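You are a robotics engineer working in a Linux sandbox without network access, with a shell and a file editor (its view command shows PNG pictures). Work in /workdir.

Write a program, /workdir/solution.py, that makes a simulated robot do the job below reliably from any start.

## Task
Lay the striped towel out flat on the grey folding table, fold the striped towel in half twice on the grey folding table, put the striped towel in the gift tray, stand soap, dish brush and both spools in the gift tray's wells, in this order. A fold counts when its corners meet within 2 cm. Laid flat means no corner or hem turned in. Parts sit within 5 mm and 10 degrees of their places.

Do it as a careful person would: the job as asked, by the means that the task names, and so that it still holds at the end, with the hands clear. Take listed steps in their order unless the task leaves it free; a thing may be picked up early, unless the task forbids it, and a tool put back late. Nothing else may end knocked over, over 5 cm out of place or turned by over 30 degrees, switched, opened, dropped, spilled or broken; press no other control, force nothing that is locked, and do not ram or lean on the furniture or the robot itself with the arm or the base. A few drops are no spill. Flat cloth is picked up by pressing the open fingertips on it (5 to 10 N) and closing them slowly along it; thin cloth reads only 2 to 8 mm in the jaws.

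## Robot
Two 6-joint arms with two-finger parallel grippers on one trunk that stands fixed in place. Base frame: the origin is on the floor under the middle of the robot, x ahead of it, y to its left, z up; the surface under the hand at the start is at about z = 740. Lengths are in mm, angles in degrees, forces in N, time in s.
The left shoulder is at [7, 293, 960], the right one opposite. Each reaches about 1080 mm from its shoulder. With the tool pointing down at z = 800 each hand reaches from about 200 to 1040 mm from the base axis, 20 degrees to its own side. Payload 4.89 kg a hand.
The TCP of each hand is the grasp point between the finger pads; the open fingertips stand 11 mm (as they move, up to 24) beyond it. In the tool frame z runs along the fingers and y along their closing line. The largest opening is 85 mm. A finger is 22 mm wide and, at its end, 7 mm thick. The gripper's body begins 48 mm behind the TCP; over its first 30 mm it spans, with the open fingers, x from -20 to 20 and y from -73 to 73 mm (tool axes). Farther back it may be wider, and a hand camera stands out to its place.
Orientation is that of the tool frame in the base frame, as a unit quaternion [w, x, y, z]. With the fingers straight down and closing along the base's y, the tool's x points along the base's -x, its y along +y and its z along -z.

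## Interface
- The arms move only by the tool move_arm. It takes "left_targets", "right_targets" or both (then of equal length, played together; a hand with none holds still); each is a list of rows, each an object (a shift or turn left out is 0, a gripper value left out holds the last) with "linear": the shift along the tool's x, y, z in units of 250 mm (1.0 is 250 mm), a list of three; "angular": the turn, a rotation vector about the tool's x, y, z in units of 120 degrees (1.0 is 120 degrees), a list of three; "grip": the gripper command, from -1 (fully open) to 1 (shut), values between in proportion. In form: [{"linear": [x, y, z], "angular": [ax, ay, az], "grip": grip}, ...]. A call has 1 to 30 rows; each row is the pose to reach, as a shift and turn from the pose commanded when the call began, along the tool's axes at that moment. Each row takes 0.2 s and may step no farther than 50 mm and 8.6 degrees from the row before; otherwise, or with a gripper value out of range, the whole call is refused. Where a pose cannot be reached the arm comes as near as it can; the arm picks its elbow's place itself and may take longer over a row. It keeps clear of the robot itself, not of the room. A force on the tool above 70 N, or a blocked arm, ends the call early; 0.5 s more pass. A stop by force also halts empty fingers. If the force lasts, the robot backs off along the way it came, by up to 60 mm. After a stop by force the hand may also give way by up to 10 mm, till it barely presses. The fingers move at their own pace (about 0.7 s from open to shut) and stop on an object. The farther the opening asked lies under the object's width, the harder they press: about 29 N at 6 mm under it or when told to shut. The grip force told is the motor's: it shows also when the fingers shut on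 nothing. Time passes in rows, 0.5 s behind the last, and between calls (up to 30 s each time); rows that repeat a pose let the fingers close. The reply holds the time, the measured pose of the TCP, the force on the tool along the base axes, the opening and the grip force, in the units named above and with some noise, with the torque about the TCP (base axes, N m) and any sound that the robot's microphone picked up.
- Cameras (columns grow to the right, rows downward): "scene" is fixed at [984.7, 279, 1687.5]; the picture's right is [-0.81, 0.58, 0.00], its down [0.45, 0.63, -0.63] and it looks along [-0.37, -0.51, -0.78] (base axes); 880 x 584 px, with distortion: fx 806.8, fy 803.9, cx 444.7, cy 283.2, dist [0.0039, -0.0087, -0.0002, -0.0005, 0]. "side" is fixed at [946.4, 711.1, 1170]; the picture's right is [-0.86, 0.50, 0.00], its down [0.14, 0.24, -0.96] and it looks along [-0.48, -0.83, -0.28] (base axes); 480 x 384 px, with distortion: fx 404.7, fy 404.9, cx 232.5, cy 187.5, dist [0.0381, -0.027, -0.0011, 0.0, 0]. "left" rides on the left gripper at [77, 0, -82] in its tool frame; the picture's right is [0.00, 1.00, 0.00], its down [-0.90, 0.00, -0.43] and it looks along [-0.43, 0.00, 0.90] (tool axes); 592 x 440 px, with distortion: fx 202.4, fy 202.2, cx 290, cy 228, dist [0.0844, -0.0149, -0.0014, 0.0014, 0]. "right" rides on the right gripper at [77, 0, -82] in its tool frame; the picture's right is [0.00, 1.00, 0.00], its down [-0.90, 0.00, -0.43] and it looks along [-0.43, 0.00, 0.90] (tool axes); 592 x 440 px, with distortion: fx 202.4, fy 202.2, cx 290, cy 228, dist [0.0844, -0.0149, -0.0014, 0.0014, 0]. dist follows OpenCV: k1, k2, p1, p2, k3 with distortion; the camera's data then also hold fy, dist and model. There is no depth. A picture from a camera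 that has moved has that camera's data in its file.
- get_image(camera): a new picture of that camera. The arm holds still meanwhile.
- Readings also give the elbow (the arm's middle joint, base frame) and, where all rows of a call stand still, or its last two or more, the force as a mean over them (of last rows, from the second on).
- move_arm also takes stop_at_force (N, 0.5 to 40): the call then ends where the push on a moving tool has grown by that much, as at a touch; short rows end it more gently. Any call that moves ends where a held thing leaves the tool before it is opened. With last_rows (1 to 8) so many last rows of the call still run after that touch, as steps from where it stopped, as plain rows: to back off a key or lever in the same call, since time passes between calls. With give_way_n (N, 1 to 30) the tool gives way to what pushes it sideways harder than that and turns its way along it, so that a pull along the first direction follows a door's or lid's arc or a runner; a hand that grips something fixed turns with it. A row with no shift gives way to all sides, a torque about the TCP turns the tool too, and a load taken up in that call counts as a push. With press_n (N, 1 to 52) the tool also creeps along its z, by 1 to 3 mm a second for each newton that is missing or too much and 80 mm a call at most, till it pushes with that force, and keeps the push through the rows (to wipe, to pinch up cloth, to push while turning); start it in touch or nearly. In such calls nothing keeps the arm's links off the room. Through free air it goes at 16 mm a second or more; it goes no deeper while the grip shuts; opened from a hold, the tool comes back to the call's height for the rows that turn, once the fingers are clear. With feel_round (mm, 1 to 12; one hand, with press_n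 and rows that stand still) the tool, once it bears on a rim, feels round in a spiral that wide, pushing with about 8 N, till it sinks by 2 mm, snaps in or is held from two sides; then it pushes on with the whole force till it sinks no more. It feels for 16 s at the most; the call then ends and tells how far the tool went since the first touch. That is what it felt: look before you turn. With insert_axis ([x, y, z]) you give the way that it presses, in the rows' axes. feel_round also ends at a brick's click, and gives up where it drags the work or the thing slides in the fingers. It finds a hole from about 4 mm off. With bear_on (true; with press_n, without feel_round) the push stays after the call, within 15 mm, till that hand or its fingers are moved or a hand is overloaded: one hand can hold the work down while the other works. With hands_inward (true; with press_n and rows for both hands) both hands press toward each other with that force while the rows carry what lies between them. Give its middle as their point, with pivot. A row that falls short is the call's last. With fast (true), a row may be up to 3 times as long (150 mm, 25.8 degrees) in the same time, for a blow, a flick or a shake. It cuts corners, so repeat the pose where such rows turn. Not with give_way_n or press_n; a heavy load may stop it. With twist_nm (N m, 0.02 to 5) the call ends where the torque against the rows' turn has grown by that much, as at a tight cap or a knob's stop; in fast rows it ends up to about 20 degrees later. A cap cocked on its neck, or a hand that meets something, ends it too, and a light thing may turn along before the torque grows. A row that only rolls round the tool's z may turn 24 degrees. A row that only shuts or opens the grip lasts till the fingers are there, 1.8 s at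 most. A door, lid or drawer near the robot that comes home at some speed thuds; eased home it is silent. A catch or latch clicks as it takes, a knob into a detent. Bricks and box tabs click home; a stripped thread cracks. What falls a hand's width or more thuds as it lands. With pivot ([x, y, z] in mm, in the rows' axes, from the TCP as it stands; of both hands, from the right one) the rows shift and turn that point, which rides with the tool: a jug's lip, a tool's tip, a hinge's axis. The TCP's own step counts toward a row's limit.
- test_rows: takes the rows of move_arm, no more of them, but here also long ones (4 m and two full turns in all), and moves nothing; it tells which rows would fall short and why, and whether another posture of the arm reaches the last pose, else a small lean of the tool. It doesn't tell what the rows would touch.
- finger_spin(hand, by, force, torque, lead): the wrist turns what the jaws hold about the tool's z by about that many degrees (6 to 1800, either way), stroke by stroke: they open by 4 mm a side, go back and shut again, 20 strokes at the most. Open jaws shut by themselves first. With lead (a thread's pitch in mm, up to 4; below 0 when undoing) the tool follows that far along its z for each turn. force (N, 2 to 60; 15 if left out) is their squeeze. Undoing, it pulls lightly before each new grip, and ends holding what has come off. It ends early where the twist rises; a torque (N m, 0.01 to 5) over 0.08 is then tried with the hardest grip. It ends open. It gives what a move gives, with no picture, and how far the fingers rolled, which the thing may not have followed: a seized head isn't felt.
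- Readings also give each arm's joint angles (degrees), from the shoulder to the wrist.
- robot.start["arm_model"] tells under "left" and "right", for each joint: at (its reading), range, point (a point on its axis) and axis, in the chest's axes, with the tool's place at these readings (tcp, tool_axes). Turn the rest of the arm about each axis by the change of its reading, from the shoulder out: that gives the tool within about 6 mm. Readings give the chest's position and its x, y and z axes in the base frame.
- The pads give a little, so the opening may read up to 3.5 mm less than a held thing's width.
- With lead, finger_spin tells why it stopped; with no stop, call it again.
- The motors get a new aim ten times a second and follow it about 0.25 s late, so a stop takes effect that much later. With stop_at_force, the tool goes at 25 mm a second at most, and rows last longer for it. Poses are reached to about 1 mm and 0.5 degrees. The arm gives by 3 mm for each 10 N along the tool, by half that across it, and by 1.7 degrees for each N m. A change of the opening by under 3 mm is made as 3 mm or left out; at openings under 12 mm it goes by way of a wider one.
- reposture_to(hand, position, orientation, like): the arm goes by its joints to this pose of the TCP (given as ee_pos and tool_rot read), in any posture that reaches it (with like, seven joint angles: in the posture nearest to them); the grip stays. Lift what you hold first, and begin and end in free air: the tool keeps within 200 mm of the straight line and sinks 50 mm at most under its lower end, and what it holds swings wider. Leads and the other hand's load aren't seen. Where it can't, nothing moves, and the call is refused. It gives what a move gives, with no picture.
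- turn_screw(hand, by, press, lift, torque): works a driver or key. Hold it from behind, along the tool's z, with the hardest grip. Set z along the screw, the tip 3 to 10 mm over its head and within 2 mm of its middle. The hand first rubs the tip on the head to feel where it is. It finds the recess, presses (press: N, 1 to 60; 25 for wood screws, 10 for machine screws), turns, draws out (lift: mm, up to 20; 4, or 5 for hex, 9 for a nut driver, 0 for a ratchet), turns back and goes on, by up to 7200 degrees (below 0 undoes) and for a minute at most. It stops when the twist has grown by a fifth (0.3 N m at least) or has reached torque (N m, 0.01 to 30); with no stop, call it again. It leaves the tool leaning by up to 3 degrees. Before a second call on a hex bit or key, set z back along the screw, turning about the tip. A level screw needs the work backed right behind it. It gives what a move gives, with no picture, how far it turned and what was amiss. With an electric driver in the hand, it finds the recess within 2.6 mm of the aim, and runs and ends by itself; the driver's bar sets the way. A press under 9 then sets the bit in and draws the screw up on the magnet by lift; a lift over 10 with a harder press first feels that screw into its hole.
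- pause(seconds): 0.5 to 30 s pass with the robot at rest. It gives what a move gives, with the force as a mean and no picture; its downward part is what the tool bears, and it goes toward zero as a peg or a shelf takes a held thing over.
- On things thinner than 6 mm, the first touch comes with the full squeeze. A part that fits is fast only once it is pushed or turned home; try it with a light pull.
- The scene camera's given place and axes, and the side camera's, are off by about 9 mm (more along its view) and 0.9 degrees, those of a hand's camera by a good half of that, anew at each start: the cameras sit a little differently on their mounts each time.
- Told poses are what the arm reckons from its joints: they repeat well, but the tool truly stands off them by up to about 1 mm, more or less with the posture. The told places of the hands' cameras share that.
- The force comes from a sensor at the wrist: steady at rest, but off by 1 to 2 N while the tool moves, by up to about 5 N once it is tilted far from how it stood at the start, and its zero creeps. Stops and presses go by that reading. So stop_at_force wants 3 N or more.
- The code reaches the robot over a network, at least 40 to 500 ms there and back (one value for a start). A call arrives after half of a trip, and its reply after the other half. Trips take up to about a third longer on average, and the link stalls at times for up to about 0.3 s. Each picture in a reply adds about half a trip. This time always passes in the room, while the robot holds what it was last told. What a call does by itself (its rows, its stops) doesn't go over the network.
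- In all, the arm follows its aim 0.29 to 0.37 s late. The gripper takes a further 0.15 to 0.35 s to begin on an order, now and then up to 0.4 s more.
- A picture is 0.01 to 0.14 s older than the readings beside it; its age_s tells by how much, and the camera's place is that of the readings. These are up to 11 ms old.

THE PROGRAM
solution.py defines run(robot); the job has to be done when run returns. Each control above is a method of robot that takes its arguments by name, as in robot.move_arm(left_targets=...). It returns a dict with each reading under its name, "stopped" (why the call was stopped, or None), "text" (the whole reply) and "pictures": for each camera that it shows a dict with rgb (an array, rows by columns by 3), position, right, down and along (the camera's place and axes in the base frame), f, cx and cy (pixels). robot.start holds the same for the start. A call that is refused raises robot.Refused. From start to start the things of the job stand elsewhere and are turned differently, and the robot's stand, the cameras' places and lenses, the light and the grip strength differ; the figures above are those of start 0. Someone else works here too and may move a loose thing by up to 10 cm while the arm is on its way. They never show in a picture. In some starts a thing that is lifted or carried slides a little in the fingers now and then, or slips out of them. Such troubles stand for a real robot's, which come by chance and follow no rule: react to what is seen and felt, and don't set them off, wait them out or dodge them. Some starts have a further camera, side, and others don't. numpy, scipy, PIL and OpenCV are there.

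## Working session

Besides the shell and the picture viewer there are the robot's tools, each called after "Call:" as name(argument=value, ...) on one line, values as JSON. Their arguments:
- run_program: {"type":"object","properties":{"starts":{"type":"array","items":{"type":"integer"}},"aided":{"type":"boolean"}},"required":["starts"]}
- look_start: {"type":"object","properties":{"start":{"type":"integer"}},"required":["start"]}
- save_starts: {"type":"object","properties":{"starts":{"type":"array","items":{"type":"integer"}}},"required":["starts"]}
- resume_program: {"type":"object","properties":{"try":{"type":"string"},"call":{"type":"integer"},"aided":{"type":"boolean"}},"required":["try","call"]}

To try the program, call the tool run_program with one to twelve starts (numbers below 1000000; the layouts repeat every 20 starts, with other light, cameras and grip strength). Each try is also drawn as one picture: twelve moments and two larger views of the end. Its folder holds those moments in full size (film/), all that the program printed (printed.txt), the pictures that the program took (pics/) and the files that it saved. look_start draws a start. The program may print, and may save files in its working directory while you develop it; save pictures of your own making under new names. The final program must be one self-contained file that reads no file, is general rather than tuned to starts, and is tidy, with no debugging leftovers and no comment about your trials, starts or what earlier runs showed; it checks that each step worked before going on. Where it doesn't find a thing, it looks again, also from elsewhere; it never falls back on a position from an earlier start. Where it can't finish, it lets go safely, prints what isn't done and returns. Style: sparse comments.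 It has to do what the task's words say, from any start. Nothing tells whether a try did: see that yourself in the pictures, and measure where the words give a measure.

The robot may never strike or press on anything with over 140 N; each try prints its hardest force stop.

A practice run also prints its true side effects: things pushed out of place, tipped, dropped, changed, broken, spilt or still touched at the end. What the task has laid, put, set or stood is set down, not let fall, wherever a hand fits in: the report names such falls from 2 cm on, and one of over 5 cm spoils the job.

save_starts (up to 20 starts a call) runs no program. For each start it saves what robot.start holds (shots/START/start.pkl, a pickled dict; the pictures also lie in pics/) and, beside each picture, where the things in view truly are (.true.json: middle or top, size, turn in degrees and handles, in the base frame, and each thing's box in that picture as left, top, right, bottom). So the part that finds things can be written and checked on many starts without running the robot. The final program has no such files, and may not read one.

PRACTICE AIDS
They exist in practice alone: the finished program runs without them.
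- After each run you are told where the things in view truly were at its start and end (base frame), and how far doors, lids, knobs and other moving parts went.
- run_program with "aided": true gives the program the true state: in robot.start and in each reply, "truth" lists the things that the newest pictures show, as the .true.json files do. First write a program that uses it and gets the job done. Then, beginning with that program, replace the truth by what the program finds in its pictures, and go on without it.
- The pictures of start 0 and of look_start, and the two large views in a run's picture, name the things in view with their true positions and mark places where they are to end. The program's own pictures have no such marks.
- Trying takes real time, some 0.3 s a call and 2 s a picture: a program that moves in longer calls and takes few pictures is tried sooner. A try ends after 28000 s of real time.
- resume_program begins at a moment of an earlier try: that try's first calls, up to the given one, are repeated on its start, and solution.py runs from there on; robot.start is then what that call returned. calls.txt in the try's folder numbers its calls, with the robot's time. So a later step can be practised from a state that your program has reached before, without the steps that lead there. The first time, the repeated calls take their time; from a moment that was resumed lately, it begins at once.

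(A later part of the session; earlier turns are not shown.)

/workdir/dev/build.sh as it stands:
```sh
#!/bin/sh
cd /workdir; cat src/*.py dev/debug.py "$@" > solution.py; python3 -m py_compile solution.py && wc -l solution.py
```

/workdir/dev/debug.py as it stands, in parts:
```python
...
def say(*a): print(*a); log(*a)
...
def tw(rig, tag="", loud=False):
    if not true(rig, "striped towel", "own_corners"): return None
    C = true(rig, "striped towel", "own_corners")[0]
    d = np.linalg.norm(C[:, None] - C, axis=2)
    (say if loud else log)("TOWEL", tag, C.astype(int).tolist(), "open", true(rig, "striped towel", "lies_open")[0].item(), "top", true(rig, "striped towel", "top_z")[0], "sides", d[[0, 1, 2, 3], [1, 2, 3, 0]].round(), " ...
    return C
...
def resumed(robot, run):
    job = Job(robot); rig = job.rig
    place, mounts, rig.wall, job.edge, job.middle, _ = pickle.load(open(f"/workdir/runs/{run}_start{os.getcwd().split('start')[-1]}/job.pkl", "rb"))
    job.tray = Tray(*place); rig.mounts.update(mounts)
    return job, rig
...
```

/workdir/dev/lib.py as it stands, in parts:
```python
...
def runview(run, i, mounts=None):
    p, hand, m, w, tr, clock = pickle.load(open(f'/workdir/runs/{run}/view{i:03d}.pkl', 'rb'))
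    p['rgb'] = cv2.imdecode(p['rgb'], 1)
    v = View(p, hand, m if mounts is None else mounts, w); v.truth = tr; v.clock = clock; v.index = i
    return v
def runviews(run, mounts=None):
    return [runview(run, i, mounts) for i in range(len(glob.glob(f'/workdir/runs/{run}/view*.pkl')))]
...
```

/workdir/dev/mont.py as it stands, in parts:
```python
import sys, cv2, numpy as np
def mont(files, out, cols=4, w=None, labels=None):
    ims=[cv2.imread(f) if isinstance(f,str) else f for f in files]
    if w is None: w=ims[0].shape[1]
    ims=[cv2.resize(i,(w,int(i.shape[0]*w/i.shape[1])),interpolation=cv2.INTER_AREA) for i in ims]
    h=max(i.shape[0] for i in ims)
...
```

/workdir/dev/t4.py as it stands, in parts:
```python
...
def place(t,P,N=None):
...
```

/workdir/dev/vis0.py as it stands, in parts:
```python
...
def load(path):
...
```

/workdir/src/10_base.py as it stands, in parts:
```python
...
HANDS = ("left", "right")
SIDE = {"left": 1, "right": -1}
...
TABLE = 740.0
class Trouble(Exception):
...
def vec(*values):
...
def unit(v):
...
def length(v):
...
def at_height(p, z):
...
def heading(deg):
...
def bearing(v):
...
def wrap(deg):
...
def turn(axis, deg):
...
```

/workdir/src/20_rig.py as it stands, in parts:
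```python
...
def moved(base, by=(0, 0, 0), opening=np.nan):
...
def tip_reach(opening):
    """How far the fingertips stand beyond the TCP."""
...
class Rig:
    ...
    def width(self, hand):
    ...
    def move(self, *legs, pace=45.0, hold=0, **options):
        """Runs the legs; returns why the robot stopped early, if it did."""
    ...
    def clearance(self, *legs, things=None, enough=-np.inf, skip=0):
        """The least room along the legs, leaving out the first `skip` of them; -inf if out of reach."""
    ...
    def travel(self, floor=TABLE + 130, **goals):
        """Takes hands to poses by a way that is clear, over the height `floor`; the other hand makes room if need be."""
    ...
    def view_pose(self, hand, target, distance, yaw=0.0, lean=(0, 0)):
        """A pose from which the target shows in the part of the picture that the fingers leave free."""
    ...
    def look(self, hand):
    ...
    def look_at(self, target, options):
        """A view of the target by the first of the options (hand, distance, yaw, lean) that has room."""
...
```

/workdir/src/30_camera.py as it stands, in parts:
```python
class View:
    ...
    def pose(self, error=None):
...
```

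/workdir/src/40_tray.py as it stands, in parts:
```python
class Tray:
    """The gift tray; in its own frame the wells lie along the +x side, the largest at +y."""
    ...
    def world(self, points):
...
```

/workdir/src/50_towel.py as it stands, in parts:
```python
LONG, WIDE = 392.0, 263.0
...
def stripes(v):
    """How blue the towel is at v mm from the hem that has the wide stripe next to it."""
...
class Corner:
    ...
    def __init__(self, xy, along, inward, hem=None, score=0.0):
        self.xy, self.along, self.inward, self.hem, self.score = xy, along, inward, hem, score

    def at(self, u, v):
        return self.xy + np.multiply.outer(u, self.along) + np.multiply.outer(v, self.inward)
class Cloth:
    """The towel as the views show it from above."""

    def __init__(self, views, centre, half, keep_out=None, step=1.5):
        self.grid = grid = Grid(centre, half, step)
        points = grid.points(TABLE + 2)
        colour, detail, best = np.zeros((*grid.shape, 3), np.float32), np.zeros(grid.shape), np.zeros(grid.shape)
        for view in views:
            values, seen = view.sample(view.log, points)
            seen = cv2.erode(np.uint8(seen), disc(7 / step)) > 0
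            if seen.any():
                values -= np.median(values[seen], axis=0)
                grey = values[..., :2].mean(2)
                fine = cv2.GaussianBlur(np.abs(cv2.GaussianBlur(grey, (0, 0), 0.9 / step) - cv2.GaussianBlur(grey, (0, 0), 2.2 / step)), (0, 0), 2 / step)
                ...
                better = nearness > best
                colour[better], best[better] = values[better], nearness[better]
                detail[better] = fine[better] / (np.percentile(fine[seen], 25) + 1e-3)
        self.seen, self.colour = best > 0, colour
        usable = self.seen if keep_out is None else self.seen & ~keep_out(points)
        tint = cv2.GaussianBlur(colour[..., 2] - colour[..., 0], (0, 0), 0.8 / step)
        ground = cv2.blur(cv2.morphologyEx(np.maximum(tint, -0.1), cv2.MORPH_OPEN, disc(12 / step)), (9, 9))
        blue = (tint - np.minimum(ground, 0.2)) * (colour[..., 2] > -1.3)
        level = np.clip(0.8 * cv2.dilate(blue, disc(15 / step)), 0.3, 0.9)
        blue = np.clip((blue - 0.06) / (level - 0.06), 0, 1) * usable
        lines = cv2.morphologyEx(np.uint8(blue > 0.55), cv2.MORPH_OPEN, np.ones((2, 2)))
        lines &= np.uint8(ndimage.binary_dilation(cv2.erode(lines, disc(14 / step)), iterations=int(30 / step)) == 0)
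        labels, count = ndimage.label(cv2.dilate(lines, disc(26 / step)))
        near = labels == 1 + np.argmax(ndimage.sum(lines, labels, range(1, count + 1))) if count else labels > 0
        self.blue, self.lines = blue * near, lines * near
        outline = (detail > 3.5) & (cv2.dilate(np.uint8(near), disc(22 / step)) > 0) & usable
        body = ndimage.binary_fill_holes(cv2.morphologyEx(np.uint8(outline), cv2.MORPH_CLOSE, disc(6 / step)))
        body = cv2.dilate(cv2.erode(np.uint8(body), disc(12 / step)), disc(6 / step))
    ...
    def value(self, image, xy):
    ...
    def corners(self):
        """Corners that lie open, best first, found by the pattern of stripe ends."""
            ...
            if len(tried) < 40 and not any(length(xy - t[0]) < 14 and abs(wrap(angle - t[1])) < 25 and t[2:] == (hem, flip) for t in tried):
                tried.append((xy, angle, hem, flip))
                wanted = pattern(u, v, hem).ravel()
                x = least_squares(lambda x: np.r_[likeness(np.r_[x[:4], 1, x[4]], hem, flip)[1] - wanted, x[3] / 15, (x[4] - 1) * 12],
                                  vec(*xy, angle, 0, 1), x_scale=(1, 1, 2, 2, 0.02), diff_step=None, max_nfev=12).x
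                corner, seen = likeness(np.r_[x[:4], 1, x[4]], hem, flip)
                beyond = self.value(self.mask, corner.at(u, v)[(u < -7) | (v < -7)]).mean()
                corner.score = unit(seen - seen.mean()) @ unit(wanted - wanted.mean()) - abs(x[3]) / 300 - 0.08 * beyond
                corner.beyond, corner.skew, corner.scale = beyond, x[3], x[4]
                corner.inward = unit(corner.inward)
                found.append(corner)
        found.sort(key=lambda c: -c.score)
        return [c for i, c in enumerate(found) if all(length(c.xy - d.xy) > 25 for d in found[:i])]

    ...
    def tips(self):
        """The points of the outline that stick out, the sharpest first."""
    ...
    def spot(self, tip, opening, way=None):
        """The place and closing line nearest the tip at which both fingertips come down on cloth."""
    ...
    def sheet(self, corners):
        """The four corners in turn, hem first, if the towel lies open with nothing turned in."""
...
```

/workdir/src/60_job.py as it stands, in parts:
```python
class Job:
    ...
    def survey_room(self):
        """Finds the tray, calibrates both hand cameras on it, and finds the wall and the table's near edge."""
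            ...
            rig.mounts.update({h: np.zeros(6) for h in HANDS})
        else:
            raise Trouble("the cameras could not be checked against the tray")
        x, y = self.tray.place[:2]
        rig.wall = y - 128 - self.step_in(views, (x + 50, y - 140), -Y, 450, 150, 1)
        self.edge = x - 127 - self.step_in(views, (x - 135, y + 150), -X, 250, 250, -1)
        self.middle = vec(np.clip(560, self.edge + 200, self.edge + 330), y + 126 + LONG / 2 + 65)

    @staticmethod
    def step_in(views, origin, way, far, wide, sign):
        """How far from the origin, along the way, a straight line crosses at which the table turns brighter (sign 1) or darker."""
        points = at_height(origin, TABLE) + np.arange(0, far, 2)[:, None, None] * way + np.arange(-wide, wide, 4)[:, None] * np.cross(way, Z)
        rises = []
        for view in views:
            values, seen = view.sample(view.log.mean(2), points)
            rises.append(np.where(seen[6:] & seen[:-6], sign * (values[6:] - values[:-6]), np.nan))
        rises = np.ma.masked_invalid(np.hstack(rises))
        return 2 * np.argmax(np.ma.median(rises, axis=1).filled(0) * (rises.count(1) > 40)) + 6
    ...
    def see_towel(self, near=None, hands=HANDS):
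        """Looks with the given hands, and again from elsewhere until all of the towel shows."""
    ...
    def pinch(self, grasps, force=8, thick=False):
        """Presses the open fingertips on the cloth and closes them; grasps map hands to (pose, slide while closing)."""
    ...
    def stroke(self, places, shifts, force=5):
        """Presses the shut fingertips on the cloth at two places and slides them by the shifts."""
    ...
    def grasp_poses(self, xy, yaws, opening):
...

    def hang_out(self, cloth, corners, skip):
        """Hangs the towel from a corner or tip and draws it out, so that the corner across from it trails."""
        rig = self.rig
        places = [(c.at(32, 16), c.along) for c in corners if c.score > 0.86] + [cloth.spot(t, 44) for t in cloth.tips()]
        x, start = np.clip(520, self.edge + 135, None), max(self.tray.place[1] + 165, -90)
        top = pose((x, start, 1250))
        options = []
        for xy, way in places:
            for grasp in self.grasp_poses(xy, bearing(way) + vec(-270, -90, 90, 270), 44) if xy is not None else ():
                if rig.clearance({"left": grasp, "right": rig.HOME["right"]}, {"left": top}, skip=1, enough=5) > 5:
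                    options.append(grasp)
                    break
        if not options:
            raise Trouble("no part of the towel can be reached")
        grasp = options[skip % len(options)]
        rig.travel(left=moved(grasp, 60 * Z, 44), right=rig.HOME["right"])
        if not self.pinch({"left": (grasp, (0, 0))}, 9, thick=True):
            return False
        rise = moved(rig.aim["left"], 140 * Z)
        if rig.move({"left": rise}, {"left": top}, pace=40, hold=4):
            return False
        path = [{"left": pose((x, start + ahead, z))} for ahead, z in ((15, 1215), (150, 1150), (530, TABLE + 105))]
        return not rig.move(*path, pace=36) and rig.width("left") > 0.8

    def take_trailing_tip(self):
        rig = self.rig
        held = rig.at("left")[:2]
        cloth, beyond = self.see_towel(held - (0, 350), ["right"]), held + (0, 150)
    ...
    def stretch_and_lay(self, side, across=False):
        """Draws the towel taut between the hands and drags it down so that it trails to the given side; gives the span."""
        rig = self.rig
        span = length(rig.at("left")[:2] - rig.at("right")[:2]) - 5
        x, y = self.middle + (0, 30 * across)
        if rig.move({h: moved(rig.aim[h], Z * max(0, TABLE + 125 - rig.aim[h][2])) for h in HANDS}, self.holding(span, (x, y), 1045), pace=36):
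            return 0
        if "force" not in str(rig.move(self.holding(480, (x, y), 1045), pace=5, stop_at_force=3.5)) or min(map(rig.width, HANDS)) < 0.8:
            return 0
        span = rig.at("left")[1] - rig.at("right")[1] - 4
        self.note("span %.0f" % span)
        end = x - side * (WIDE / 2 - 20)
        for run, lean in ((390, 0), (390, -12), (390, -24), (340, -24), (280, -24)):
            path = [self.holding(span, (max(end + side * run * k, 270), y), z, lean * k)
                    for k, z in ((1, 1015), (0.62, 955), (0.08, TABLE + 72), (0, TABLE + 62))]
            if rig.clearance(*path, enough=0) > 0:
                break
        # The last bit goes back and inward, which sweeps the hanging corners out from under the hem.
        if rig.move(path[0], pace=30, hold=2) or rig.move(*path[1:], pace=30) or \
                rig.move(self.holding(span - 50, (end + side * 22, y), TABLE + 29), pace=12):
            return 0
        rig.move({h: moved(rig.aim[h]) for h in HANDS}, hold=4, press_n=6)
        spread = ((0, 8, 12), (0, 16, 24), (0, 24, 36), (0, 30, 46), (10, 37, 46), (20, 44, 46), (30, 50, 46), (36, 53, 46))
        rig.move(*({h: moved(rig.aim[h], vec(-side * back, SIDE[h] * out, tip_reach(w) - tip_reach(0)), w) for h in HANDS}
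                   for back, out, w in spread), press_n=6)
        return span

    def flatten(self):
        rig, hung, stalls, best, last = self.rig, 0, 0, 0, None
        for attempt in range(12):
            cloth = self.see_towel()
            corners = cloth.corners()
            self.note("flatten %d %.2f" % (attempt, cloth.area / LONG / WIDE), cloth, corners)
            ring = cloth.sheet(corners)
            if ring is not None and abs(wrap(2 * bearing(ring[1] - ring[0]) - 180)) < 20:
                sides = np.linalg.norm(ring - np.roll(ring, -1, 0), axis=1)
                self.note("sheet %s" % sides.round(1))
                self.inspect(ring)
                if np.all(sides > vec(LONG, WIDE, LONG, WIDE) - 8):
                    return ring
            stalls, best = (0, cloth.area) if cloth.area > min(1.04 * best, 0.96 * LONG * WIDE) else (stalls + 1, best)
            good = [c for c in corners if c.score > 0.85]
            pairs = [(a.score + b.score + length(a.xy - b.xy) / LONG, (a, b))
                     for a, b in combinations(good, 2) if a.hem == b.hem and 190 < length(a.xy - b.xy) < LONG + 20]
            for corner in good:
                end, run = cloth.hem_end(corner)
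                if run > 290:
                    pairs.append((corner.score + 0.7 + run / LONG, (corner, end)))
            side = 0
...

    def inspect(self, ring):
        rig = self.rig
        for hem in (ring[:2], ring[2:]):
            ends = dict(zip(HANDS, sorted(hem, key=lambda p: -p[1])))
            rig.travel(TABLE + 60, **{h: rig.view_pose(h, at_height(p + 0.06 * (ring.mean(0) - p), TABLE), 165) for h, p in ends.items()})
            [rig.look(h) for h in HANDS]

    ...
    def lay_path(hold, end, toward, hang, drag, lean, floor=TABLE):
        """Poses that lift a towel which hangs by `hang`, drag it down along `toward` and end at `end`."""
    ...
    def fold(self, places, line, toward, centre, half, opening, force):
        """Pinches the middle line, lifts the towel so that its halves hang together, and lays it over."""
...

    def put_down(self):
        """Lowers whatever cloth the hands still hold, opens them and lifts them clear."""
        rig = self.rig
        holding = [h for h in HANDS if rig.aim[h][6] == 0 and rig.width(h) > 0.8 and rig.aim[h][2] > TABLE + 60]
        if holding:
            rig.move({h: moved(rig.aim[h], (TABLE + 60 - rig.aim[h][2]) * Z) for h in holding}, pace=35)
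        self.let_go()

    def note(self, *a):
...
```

View /workdir/view/a.png

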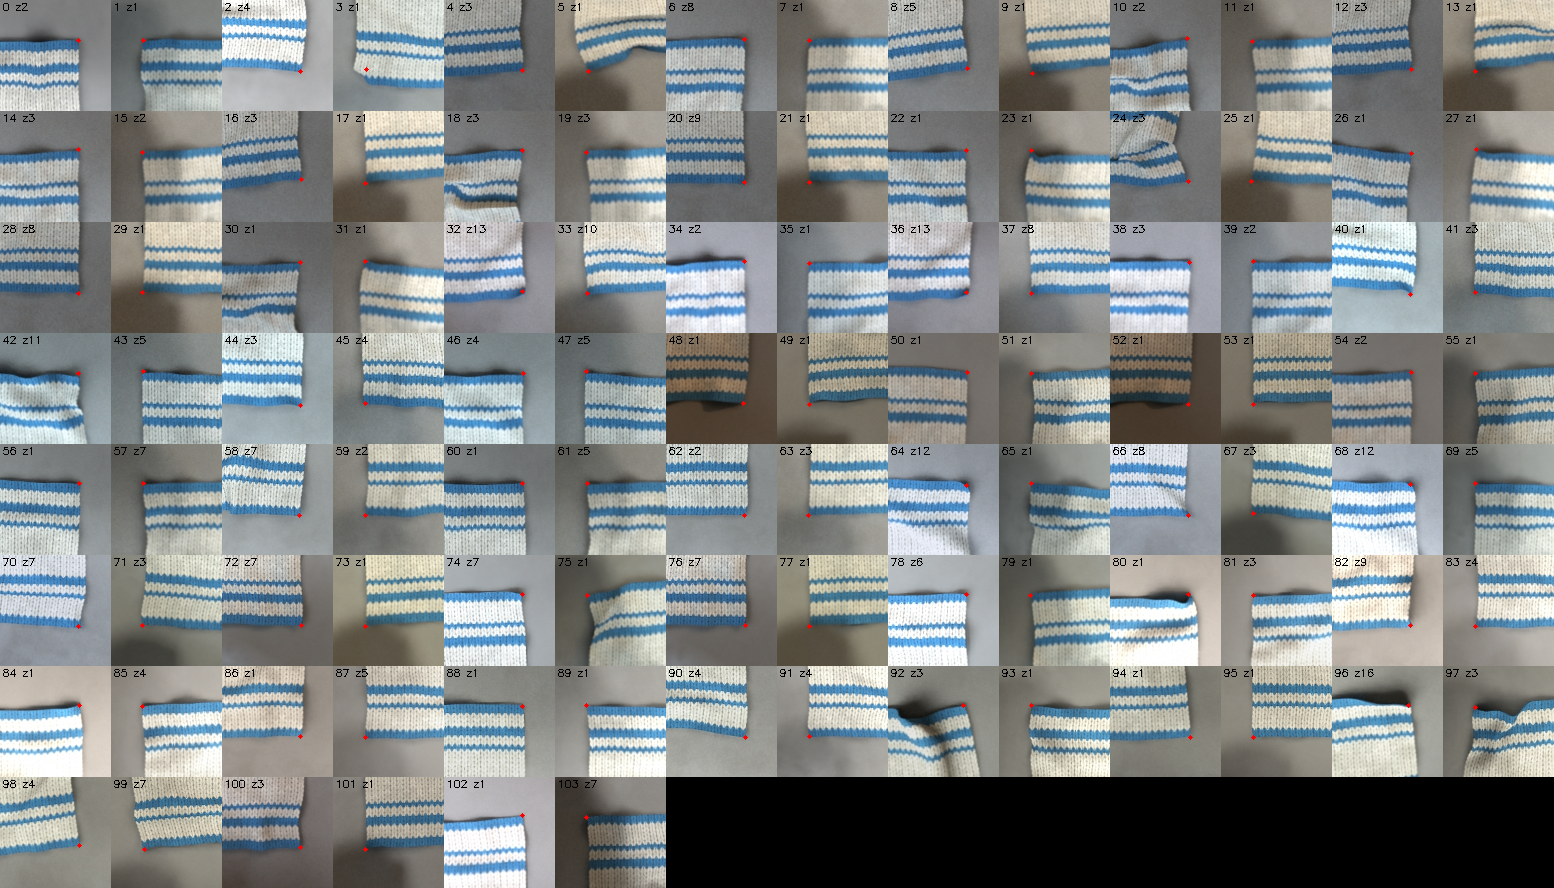

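```bash
cd /workdir && cat > dev/t11.py <<'E'
exec(open('/workdir/dev/lib.py').read())
tiles=pickle.load(open('/workdir/dev/close019.pkl','rb')); out=[]
t0=time.time()
for n,(run,j,k,C) in enumerate(tiles):
    v=runview(run,j); c=Cloth([v],C[k,:2],100,step=1.0)
    K=[q for q in c.corners() if length(q.xy-C[k,:2])<30]
    if not K: out.append('%d none'%n); continue
    q=K[0]
    u,w=np.meshgrid(np.arange(2,9.),np.arange(2,7.)); cov=c.value(c.blue,q.at(u,w)).mean(); ref=c.value(c.blue,q.at(u+22,w)).mean()
    out.append('%d s%.2f e%.1f c%.2f/%.2f'%(n,q.score,length(q.xy-C[k,:2]),cov,ref))
print(' | '.join(out)); print(time.time()-t0)
E
python3 dev/t11.py
```

```text
0 s0.98 e0.6 c1.00/1.00 | 1 s0.96 e1.6 c0.94/1.00 | 2 s0.97 e1.3 c0.99/1.00 | 3 s0.91 e18.0 c0.10/0.99 | 4 s0.98 e1.2 c0.99/0.99 | 5 s0.97 e1.3 c0.94/1.00 | 6 s0.97 e0.8 c0.97/0.99 | 7 s0.97 e2.7 c0.95/1.00 | 8 s0.98 e1.1 c0.99/1.00 | 9 s0.97 e1.2 c0.92/0.99 | 10 s0.96 e2.6 c1.00/0.98 | 11 s0.98 e1.7 c0.99/0.98 | 12 s0.98 e0.8 c1.00/0.99 | 13 s0.96 e2.8 c1.00/1.00 | 14 s0.97 e0.9 c1.00/0.99 | 15 s0.98 e1.6 c0.99/0.99 | 16 s0.98 e0.3 c1.00/0.99 | 17 s0.98 e2.2 c1.00/0.99 | 18 s0.93 e1.5 c1.00/0.99 | 19 s0.97 e2.2 c1.00/0.99 | 20 s0.98 e1.5 c1.00/1.00 | 21 s0.98 e1.1 c0.98/1.00 | 22 s0.98 e1.6 c1.00/1.00 | 23 s0.93 e2.4 c0.79/0.97 | 24 s0.92 e2.7 c0.99/0.95 | 25 s0.98 e1.9 c1.00/0.99 | 26 s0.98 e1.3 c1.00/1.00 | 27 s0.97 e0.3 c0.95/0.99 | 28 s0.98 e0.6 c1.00/1.00 | 29 s0.98 e1.3 c1.00/1.00 | 30 s0.95 e3.9 c0.97/0.98 | 31 s0.97 e0.2 c0.97/1.00 | 32 s0.97 e6.0 c0.92/1.00 | 33 s0.97 e1.9 c0.99/1.00 | 34 s0.97 e1.1 c1.00/1.00 | 35 s0.98 e1.0 c0.98/1.00 | 36 s0.97 e6.2 c0.86/1.00 | 37 s0.98 e1.5 c1.00/0.99 | 38 s0.97 e0.6 c1.00/0.99 | 39 s0.98 e0.4 c1.00/1.00 | 40 s0.95 e2.0 c0.97/1.00 | 41 s0.98 e2.1 c1.00/1.00 |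 42 s0.91 e1.7 c0.87/0.94 | 43 s0.98 e0.1 c1.00/1.00 | 44 s0.98 e1.2 c1.00/1.00 | 45 s0.98 e2.8 c0.99/1.00 | 46 s0.96 e1.2 c0.99/1.00 | 47 s0.98 e1.0 c1.00/1.00 | 48 s0.97 e0.7 c0.99/1.00 | 49 s0.97 e2.1 c0.99/1.00 | 50 s0.97 e2.1 c0.96/1.00 | 51 s0.96 e2.9 c0.96/1.00 | 52 s0.98 e0.7 c0.98/1.00 | 53 s0.98 e1.8 c0.99/1.00 | 54 s0.97 e1.4 c0.99/0.98 | 55 s0.98 e1.8 c0.99/1.00 | 56 s0.98 e1.4 c0.99/1.00 | 57 s0.97 e1.2 c1.00/1.00 | 58 s0.98 e1.5 c0.99/1.00 | 59 s0.98 e1.5 c1.00/1.00 | 60 s0.98 e1.3 c0.99/1.00 | 61 s0.97 e0.8 c1.00/1.00 | 62 s0.98 e1.8 c0.99/1.00 | 63 s0.98 e1.2 c0.99/0.98 | 64 s0.96 e5.0 c0.88/1.00 | 65 s0.95 e0.1 c1.00/1.00 | 66 s0.96 e4.4 c0.99/0.99 | 67 s0.98 e1.6 c0.97/0.99 | 68 s0.96 e4.8 c0.86/1.00 | 69 s0.98 e0.3 c1.00/1.00 | 70 s0.98 e3.2 c0.98/1.00 | 71 s0.98 e0.9 c1.00/0.99 | 72 s0.98 e0.6 c1.00/1.00 | 73 s0.98 e2.5 c1.00/0.99 | 74 s0.98 e3.1 c0.91/1.00 | 75 s0.89 e0.2 c0.98/0.95 | 76 s0.98 e0.4 c1.00/1.00 | 77 s0.98 e2.2 c1.00/1.00 | 78 s0.98 e1.4 c0.99/0.98 | 79 s0.97 e2.2 c0.99/1.00 | 80 s0.91 e5.7 c0.83/1.00 | 81 s0.98 e1.3 c0.99/1.00 | 82 s0.95 e2.4 c0.97/1.00 | 83 s0.98 e1.8 c0.99/0.99 | 84 s0.97 e1.0 c1.00/1.00 | 85 s0.98 e1.5 c1.00/1.00 | 86 s0.98 e1.2 c0.98/0.99 | 87 s0.98 e1.6 c1.00/0.99 | 88 s0.98 e2.2 c0.98/1.00 | 89 s0.98 e1.8 c1.00/0.99 | 90 s0.96 e1.6 c0.99/0.98 | 91 s0.98 e0.7 c0.99/0.98 | 92 s0.97 e1.7 c0.99/1.00 | 93 s0.97 e0.1 c1.00/0.99 | 94 s0.98 e0.1 c0.98/1.00 | 95 s0.99 e1.1 c1.00/1.00 | 96 s0.66 e15.4 c0.00/0.00 | 97 s0.95 e2.9 c1.00/0.99 | 98 s0.98 e0.7 c0.99/0.99 | 99 s0.97 e2.7 c0.97/0.99 | 100 s0.98 e1.7 c1.00/1.00 | 101 s0.98 e1.9 c1.00/1.00 | 102 s0.98 e0.6 c1.00/1.00 | 103 s0.98 e1.4 c1.00/1.00
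40.85901165008545
```

```bash
cd /workdir && rm -f dev/var/*; cat > dev/e8.py <<'E'
def run(robot):
    job, rig = resumed(robot, "019")
    rig.move({"left": moved(rig.aim["left"])})
    for w, f, kind in ((20, 3, 0), (20, 7, 0), (26, 3, 0), (26, 7, 1), (32, 3, 0), (32, 7, 1), (20, 3, 1), (38, 3, 0)):
        C = tw(rig, "start")
        P = [C[:2].mean(0)[:2], C[2:].mean(0)[:2]]; P.sort(key=lambda p: p[0]); d = unit(P[1] - P[0]); way = vec(d[1], -d[0])
        spots = {"right": P[0] + 28 * way + 14 * d, "left": P[1] + 28 * way - 14 * d}
        for h in HANDS:
            hold = {h: pose(at_height(spots[h], TABLE + 40), 90 * kind, opening=w)}
            if kind: hold[h][:2] += 14 * d * (1 if h == "right" else -1)
            rig.travel(**{**rig.HOME, h: moved(hold[h], 40 * Z, w)})
            job.pinch({h: (hold[h], (0, 0))}, f)
            w0 = rig.width(h); p = moved(rig.aim[h])
            rig.move({h: moved(p, 45 * Z)}, pace=20, hold=2)
            rig.look(HANDS[h == "left"]); rig.move({h: moved(rig.aim[h])})
            say(w, f, kind, h, "w %.1f %.1f" % (w0, rig.width(h)), "z", tw(rig)[:, 2] - 740)
            rig.move({h: moved(p, 3 * Z)}, pace=20); rig.move({h: moved(rig.aim[h])}, hold=2, press_n=4)
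            rig.move(*({h: moved(rig.aim[h], opening=o)} for o in (w / 2, w + 4, w + 4)), press_n=4)
            rig.move({h: moved(rig.aim[h], 50 * Z)})
E
sh dev/build.sh dev/e8.py
```

```text
994 solution.py
```

Call:
resume_program(try="019_start9", call=114, aided=true)

```text
start 9: the program ran to its end; ended at 543 s after 177 calls; force stops 0; side effects: none; picture: runs/030_start9/film.png
truly, at the start (base frame, mm): striped towel middle [579.0, -21.0, 762.0], its own corners [[502.0, 84.0, 741.0], [603.0, 45.0, 741.0], [506.0, -117.0, 747.0], [662.0, 24.0, 741.0]], 23% lying open; grey folding table top [738.0, 103.0, 740.0], turned -90.0 degrees; gift tray top [558.0, -262.0, 745.0], turned -90.0 degrees; round soap middle [860.0, -472.0, 757.0], turned 157.0 degrees; dish brush middle [774.0, -472.0, 771.0], turned 66.0 degrees; yarn spool middle [621.0, -457.0, 765.0], turned -164.0 degrees; yarn spool middle [425.0, -507.0, 765.0], turned -87.0 degrees; gift tray middle [592.0, -262.0, 752.0], turned -90.0 degrees
truly, at the end (base frame, mm): striped towel middle [566.0, 193.0, 743.0], its own corners [[447.0, 306.0, 741.0], [432.0, 277.0, 742.0], [699.0, 277.0, 743.0], [702.0, 276.0, 745.0]], 52% lying open; grey folding table top [738.0, 103.0, 740.0], turned -90.0 degrees; gift tray top [558.0, -262.0, 745.0], turned -90.0 degrees; round soap middle [860.0, -472.0, 757.0], turned 157.0 degrees; dish brush middle [774.0, -472.0, 771.0], turned 66.0 degrees; yarn spool middle [621.0, -457.0, 765.0], turned -164.0 degrees; yarn spool middle [425.0, -507.0, 765.0], turned -87.0 degrees; folded baby jumper middle [574.0, 655.0, 802.0], turned -90.0 degrees; folded baby jumper middle [574.0, 651.0, 777.0], turned -89.0 degrees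; folded baby jumper middle [578.0, 655.0, 752.0], turned -91.0 degrees
20 3 0 left w 1.6 0.0 z [3. 1. 5. 8.]
20 3 0 right w 0.0 0.0 z [3. 1. 4. 9.]
20 7 0 left w 0.0 0.0 z [3. 1. 5. 7.]
20 7 0 right w 7.6 1.6 z [27.  1.  4.  9.]
26 3 0 left w 2.3 2.3 z [ 1.  1.  5. 33.]
26 3 0 right w 0.0 0.0 z [1. 1. 4. 4.]
26 7 1 left w 2.1 2.1 z [ 1.  1.  6. 36.]
26 7 1 right w 5.3 3.2 z [61. 36.  4.  6.]
32 3 0 left w 2.3 2.3 z [ 1.  1.  4. 34.]
32 3 0 right w 6.4 6.4 z [20. 43.  3.  5.]
32 7 1 left w 2.1 2.1 z [ 1.  1.  7. 35.]
32 7 1 right w 5.5 5.5 z [61. 30.  6.  5.]
20 3 1 left w 2.1 2.1 z [ 2.  1.  8. 33.]
20 3 1 right w 0.0 0.0 z [1. 3. 6. 2.]
38 3 0 left w 2.3 2.3 z [ 1.  1.  5. 32.]
38 3 0 right w 0.0 0.0 z [1. 1. 3. 5.]
```

```bash
cd /workdir && python3 - <<'E'
s=open('src/50_towel.py').read()
s=s.replace('''        self.xy, self.along, self.inward, self.hem, self.score = xy, along, inward, hem, score
''','''        self.xy, self.along, self.inward, self.hem, self.score = xy, along, inward, hem, score
        self.whole = False
''')
s=s.replace("keep_out=None, step=1.5):","keep_out=None, step=1.5, level=TABLE + 2):").replace("grid.points(TABLE + 2)","grid.points(level)")
s=s.replace("level = np.clip(0.8 *","full = np.clip(0.8 *").replace("(level - 0.06)","(full - 0.06)")
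s=s.replace('''                corner.beyond, corner.skew, corner.scale = beyond, x[3], x[4]
''','''                corner.whole = corner.score > 0.88 and self.value(self.blue, corner.at(*np.mgrid[2:9, 2:7])).mean() > 0.7
''')
s+='''
class Pack:
    """The folded towel, measured along its stripes (u, which grows with y) and across them (v, which grows with x)."""

    def __init__(self, cloth):
        def sharpness(angle):
            counts = np.bincount(np.int32(xy @ heading(angle - 90) + 2000))
            return (ndimage.gaussian_filter1d(np.float32(counts), 1.5) ** 2).sum()

        self.cloth, xy = cloth, cloth.grid.xy(np.argwhere(cloth.lines))
        angle = max(range(0, 180, 2), key=sharpness)
        angle = max(angle + np.arange(-2, 2, 0.25), key=sharpness)
        self.along, self.across = heading(angle), heading(angle - 90)
        self.uv = np.c_[xy @ self.along, xy @ self.across]
        self.low, self.high = np.percentile(self.uv, (0.3, 99.7), axis=0)

    def at(self, u, v):
        return np.multiply.outer(u, self.along) + np.multiply.outer(v, self.across)

    def width(self, u):
        """The outermost blue on both sides of the strip at u."""
        strip = self.uv[np.abs(self.uv[:, 0] - u) < 12, 1]
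        return np.percentile(strip, (0.5, 99.5)) if len(strip) else vec(0, 0)

    def hem(self, u, reach):
        """Where the top layer's far hem lies in the strip at u, told by its stripes up to `reach` from it, and how well they fit."""
        v = np.arange(self.high[1] - reach - 40, self.high[1] + 20, 0.5)
        profile = self.cloth.value(self.cloth.blue, self.at(u + np.arange(-12, 13, 2.0)[:, None] + 0 * v, v)).mean(0)
        fits = []
        for hem, flip in product(self.high[1] + np.arange(-40, 5, 0.5), (0, 1)):
            inside = (hem - v > 2) & (hem - v < reach)
            wanted, seen = stripes(np.abs(flip * WIDE - (hem - v[inside]))), profile[inside]
            fits.append((unit(seen - seen.mean()) @ unit(wanted - wanted.mean()), hem))
        return max(fits)[::-1]


'''
open('src/50_towel.py','w').write(s)

s=open('src/60_job.py').read()
a=s.index("    def hang_out("); b=s.index("        rise = moved(rig.aim[\"left\"], 140 * Z)")
s=s[:a]+'''    def hang_out(self, cloth, corners, skip):
        """Hangs the towel from a corner or tip and draws it out, so that the corner across from it trails."""
        rig = self.rig
        places = [(c.at(30, 15), c.along, True) for c in corners if c.score > 0.86] + [(*cloth.spot(t, 44), False) for t in cloth.tips()]
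        x, start = np.clip(520, self.edge + 135, None), max(self.tray.place[1] + 165, -90)
        top = pose((x, start, 1250))
        options = []
        for xy, way, corner in places:
            for grasp in self.grasp_poses(xy, bearing(way) + vec(-270, -90, 90, 270), 44) if xy is not None else ():
                if rig.clearance({"left": grasp, "right": rig.HOME["right"]}, {"left": top}, skip=1, enough=5) > 5:
                    options.append((grasp, corner))
                    break
        if not options:
            raise Trouble("no part of the towel can be reached")
        grasp, corner = options[skip % len(options)]
        rig.travel(left=moved(grasp, 60 * Z, 44), right=rig.HOME["right"])
        # At a corner, light and narrow pinches come first: they tend to take the top layer alone.
        for force, opening in [(5, 32), (3, 26), (3, 38), (6, 22)] * corner + [(9, 44)]:
            held = self.pinch({"left": (moved(grasp, opening=opening), (0, 0))}, force, thick=True)
            self.note("corner pinch %d %.1f" % (force, rig.width("left")))
            if held and (rig.width("left") < 3.1 or force == 9):
                break
            rig.move(*({"left": moved(rig.aim["left"], opening=w)} for w in (opening / 2, opening, opening)), press_n=force)
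            rig.move({"left": moved(grasp, 10 * Z)})
        else:
            return False
'''+s[b:]
s=s.replace("(end + side * 22, y)","(end + side * 12, y)")
s=s.replace("(10, 37, 46), (20, 44, 46), (30, 50, 46), (36, 53, 46))","(8, 37, 46), (15, 44, 46), (22, 50, 46), (27, 53, 46))")
a=s.index("    def flatten("); b=s.index("            stalls, best = (0, cloth.area)")
s=s[:a]+'''    def flatten(self):
        rig, hung, stalls, best, last = self.rig, 0, 0, 0, None
        for attempt in range(24):
            cloth = self.see_towel()
            corners = cloth.corners()
            self.note("flatten %d %.2f" % (attempt, cloth.area / LONG / WIDE), cloth, corners)
            ring = cloth.sheet(corners)
            if ring is not None and abs(wrap(2 * bearing(ring[1] - ring[0]) - 180)) < 40:
                ring = self.smooth(ring)
                if ring is not None:
                    return ring
                cloth = self.see_towel()
                corners = cloth.corners()
'''+s[b:]
s=s.replace("min(1.04 * best, 0.96 * LONG * WIDE)","min(1.04 * best, 0.9 * LONG * WIDE)")
a=s.index("    def inspect("); b=s.index("    @staticmethod\n    def lay_path")
s=s[:a]+'''    def close_ups(self, places, level=TABLE + 2):
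        """The cloth round each of the places as seen from close above; None where no hand gets there."""
        rig, found = self.rig, [None] * len(places)
        for pair in np.argsort([p[0] for p in places]).reshape(-1, 2):
            hands = dict(zip(HANDS, sorted(pair, key=lambda i: -places[i][1])))
            goals = {h: rig.view_pose(h, at_height(places[i], level), 165) for h, i in hands.items()}
            if rig.clearance(goals, skip=1) > 15:
                rig.travel(TABLE + 60, **goals)
                views = {i: rig.look(h) for h, i in hands.items()}
            else:
                views = {i: rig.look_at(at_height(places[i], level), [(k, 165, 0, (lean, 0)) for lean in (0, -20, 20) for k in (h, HANDS[h == "left"])])
                         for h, i in hands.items()}
            for i, view in views.items():
                found[i] = view and Cloth([view], places[i], 100, step=1, level=level)
        return found

    def smooth(self, ring):
        """Strokes the open towel square; gives its corners once none is turned in and all lie their full way apart."""
        full = np.linalg.norm(*[[sheet[:, None] - sheet for sheet in [vec((0, 0), (LONG, 0), (LONG, WIDE), (0, WIDE))]][0]], axis=2)
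        for attempt in range(7):
            corners = [next((c for c in cloth.corners() if length(c.xy - p) < 35 and c.score > 0.75), None) if cloth else None
                       for cloth, p in zip(self.close_ups(ring), ring)]
            if None in corners:
                return None
            ring = np.array([c.xy for c in corners])
            short = full - np.linalg.norm(ring[:, None] - ring, axis=2)
            tucked = [i for i, c in enumerate(corners) if not c.whole]
            self.note("smooth %s tucked %s" % (short[np.triu_indices(4, 1)].round(), tucked))
            if not tucked and short.max() < 2.5 + 0.7 * attempt:
                return ring
            if tucked:
                pair = [(tucked[0] + 2) % 4, 3 - tucked[0]]
                apart, along = 5, 45 * unit(ring[pair[1]] - ring[tucked[0]])
            else:
                pair = list(np.unravel_index(short.argmax(), short.shape))
                apart, along = short.max() / 2 + 6, 0
            shifts = [along + apart * unit(ring[i] - ring[k]) for i, k in (pair, pair[::-1])]
            if attempt == 6 or not self.stroke([corners[i].at(9, 8) for i in pair], shifts):
                return None
            ring = ring + along
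            ring[pair] += np.subtract(shifts, along) / 2

    def see_pack(self, level, near=None):
        if near is None:
            points = self.see_towel().points
            near = (points.min(0) + points.max(0)) / 2
        view = self.rig.look_at(at_height(near, level), [(h, 290, 0, (lean, 0)) for lean in (0, -20) for h in HANDS[::-1]])
        cloth = view and Cloth([view], near, 220, self.off_table, 1, level)
        return Pack(cloth) if cloth and cloth.area > 4000 else None

'''+s[b:]
s=s.replace("        full = np.linalg.norm(*[[sheet[:, None] - sheet for sheet in [vec((0, 0), (LONG, 0), (LONG, WIDE), (0, WIDE))]][0]], axis=2)\n","        sheet = vec((0, 0), (LONG, 0), (LONG, WIDE), (0, WIDE))\n        full = np.linalg.norm(sheet[:, None] - sheet, axis=2)\n")
s=s.replace('''    def put_down(self):''','''    def stow(self, pack, hem, grip=63):
        """Takes the packet by its last crease, with one finger of each hand on it and one beside it, and lays it in the bay."""
        rig, opening, inward = self.rig, grip + 10, pack.across
        bay, toward = self.tray.world(at_height(Tray.BAY[0], 0))[:2], -self.tray.turn[:2, 0]
        hold = {h: pose(at_height(pack.at(u, hem - 124 + grip - opening / 2), TABLE + 40), bearing(inward) - 90 * SIDE[h], opening=opening)
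                for h, u in (("left", pack.high[0] - 22), ("right", pack.low[0] + 24))}
        rig.travel(**{h: moved(p, 50 * Z, opening) for h, p in hold.items()})
        if not self.pinch({h: (p, opening / 2 * inward) for h, p in hold.items()}, thick=True):
            return False
        self.note("stow pinched")
        path = self.lay_path({h: moved(rig.aim[h]) for h in HANDS}, bay + (72 - grip) * toward, toward, 139 - grip, 50, 0, Tray.FLOOR)
        up = [{h: moved(p, rise * Z) for h, p in path[i].items()} for i, rise in ((0, 30), (1, 30), (1, 14), (2, 10))]
        if rig.move(up[0], pace=25, hold=3) or rig.move(*up[1:3], pace=30, hold=3) or rig.move(up[3], *path[3:], pace=22):
            return False
        rig.move({h: moved(rig.aim[h]) for h in HANDS}, hold=5, press_n=6)
        rig.move(*({h: moved(rig.aim[h], at_height(w / 2 * toward, tip_reach(w) - tip_reach(0)), w) for h in HANDS}
                   for w in np.linspace(16, grip + 4, 4)), press_n=6)
        rig.move({h: moved(rig.aim[h], 90 * Z) for h in HANDS})
        return True

    def put_down(self):''')
open('src/60_job.py','w').write(s)
E
cat > dev/e9.py <<'E'
def packlog(job, pack, tag, reach):
    C = tw(job.rig, tag); U = np.c_[C[:, :2] @ pack.along - pack.high[0], C[:, :2] @ pack.across - pack.high[1], C[:, 2] - 740]
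    say(tag, "size", pack.high - pack.low, "ang %.0f" % bearing(pack.along), "true", U.round().astype(int).tolist().__repr__().replace(" ", ""),
        "hem", *["%.1f/%.2f" % (pack.hem(u, reach)[0] - pack.high[1], pack.hem(u, reach)[1]) for u in (pack.high[0] - 22, pack.low[0] + 25)], "max %.0f" % np.linalg.norm(C[:, None] - C, axis=2).max())
def run(robot):
    job = Job(robot); rig = job.rig
    job.survey_room()
    with open("job.pkl", "wb") as f: pickle.dump((job.tray.place, rig.mounts, rig.wall, job.edge, job.middle, rig.aim), f)
    try:
        ring = job.flatten(); C = tw(rig, "FLAT"); say("FLAT %.0f" % rig.state["clock"])
        a, b = ring[:2].mean(0), ring[2:].mean(0); d = unit(b - a)
        ok = job.fold([a + 15 * d, b - 15 * d], d, vec(0, -1), job.middle, LONG / 2, 38, 8)
        job.put_down()
        pack = job.see_pack(TABLE + 5); packlog(job, pack, "F1", 255)
        if not ok or abs(pack.high[0] - pack.low[0] - 195) > 25: return
        job.close_ups([pack.at(pack.high[0], v) for v in (pack.low[1], pack.high[1])], TABLE + 4)
        places = [pack.at(u, pack.hem(u, 255)[0] - 124.6) for u in (pack.high[0] - 22, pack.high[0] - 170)]
        ok = job.fold(places, pack.along, vec(-1, 0), vec(max(job.middle[0], 600), job.middle[1]), WIDE / 2 + 7, 66, 12)
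        job.put_down()
        pack = job.see_pack(TABLE + 10); packlog(job, pack, "F2", 112)
        if not ok: return
        job.close_ups([pack.at(u, v) for u in (pack.low[0], pack.high[0]) for v in (pack.high[1] - 128, pack.high[1])], TABLE + 7)
        ok = job.stow(pack, pack.hem((pack.high[0] + pack.low[0]) / 2, 112)[0]); job.put_down()
        bay = job.tray.world(vec(*Tray.BAY[0], 0))[:2]
        pack = job.see_pack(TABLE + 15, bay); packlog(job, pack, "TRAY", 112)
        job.close_ups([pack.at(u, pack.high[1]) for u in (pack.low[0], pack.high[0])], TABLE + 12)
    except Trouble as e: say(e)
E
sh dev/build.sh dev/e9.py; cat dev/dry.py dev/t9.py; cat > dev/t12.py <<'E'
exec(open('/workdir/dev/lib.py').read())
V=runviews('029_start9'); 
for v in V[2:4]:
    t=time.time(); C=np.array([o for o in v.truth if o['name']=='striped towel'][0]['own_corners'])
    p=Pack(Cloth([v],(560,200),220,None,1,745)); print(p.low,p.high,bearing(p.along),p.hem(p.high[0]-22,255),p.hem(p.low[0]+22,255),p.width(p.high[0]-22),np.c_[C[:,:2]@p.along,C[:,:2]@p.across],time.time()-t)
E
python3 dev/t12.py
```

```text
1111 solution.py
import sys, os, time
for n in map(int, sys.argv[1:]):
    os.makedirs(f'/tmp/dry/start{n}', exist_ok=True); os.chdir(f'/tmp/dry/start{n}'); os.system('rm -f *')
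    G = {}
    exec(compile(open('/workdir/solution.py').read(), 'solution.py', 'exec'), G); exec(open('/workdir/dev/fake.py').read(), G)
    t = time.time(); r = G['Fake'](n); G['run'](r); print('start', n, 'clock', round(r.s['clock']), 'cpu', round(time.time() - t, 1))
def run(robot):
    job = Job(robot); rig = job.rig
    tb = known("grey folding table", "top")[0]; job.tray = Tray(*known("gift tray", "centre")[0][:2], 0); rig.wall = tb[1] - 693; job.edge = tb[0] - 350
    job.middle = vec(np.clip(560, job.edge + 200, job.edge + 330), job.tray.place[1] + 126 + LONG / 2 + 65)
    m = job.middle; rig.travel(**rig.HOME)
    ring = np.array([m + (a * 131, b * 196) for a, b in ((1, 1), (1, -1), (-1, -1), (-1, 1))]); job.inspect(ring)
    print(job.fold([m - (116, 0), m + (116, 0)], vec(0, -1), m, LONG / 2, 38, 8), {h: rig.aim[h][:4] for h in HANDS}); job.put_down()
    print(job.fold([m - (0, 76), m + (0, 72)], vec(-1, 0), vec(max(m[0], 600), m[1]), WIDE / 2, 54, 12), {h: rig.aim[h][:4] for h in HANDS})
[ 33.8 457.2] [231.9 723.9] 90.25 (np.float64(722.904159086509), np.float64(0.9342753357650729)) (np.float64(722.904159086509), np.float64(0.9264696359972271)) [458.9 723.9] [[231.  457. ]
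 [229.  460. ]
 [216.8 727. ]
 [228.8 723. ]] 0.1405637264251709
[ 39.2 457.2] [231.7 724.2] 90.25 (np.float64(722.1830647115232), np.float64(0.944971621902694)) (np.float64(722.1830647115232), np.float64(0.9424531913188968)) [458.9 719.9] [[231.  457. ]
 [229.  460. ]
 [216.8 727. ]
 [228.8 723. ]] 0.13705205917358398
```

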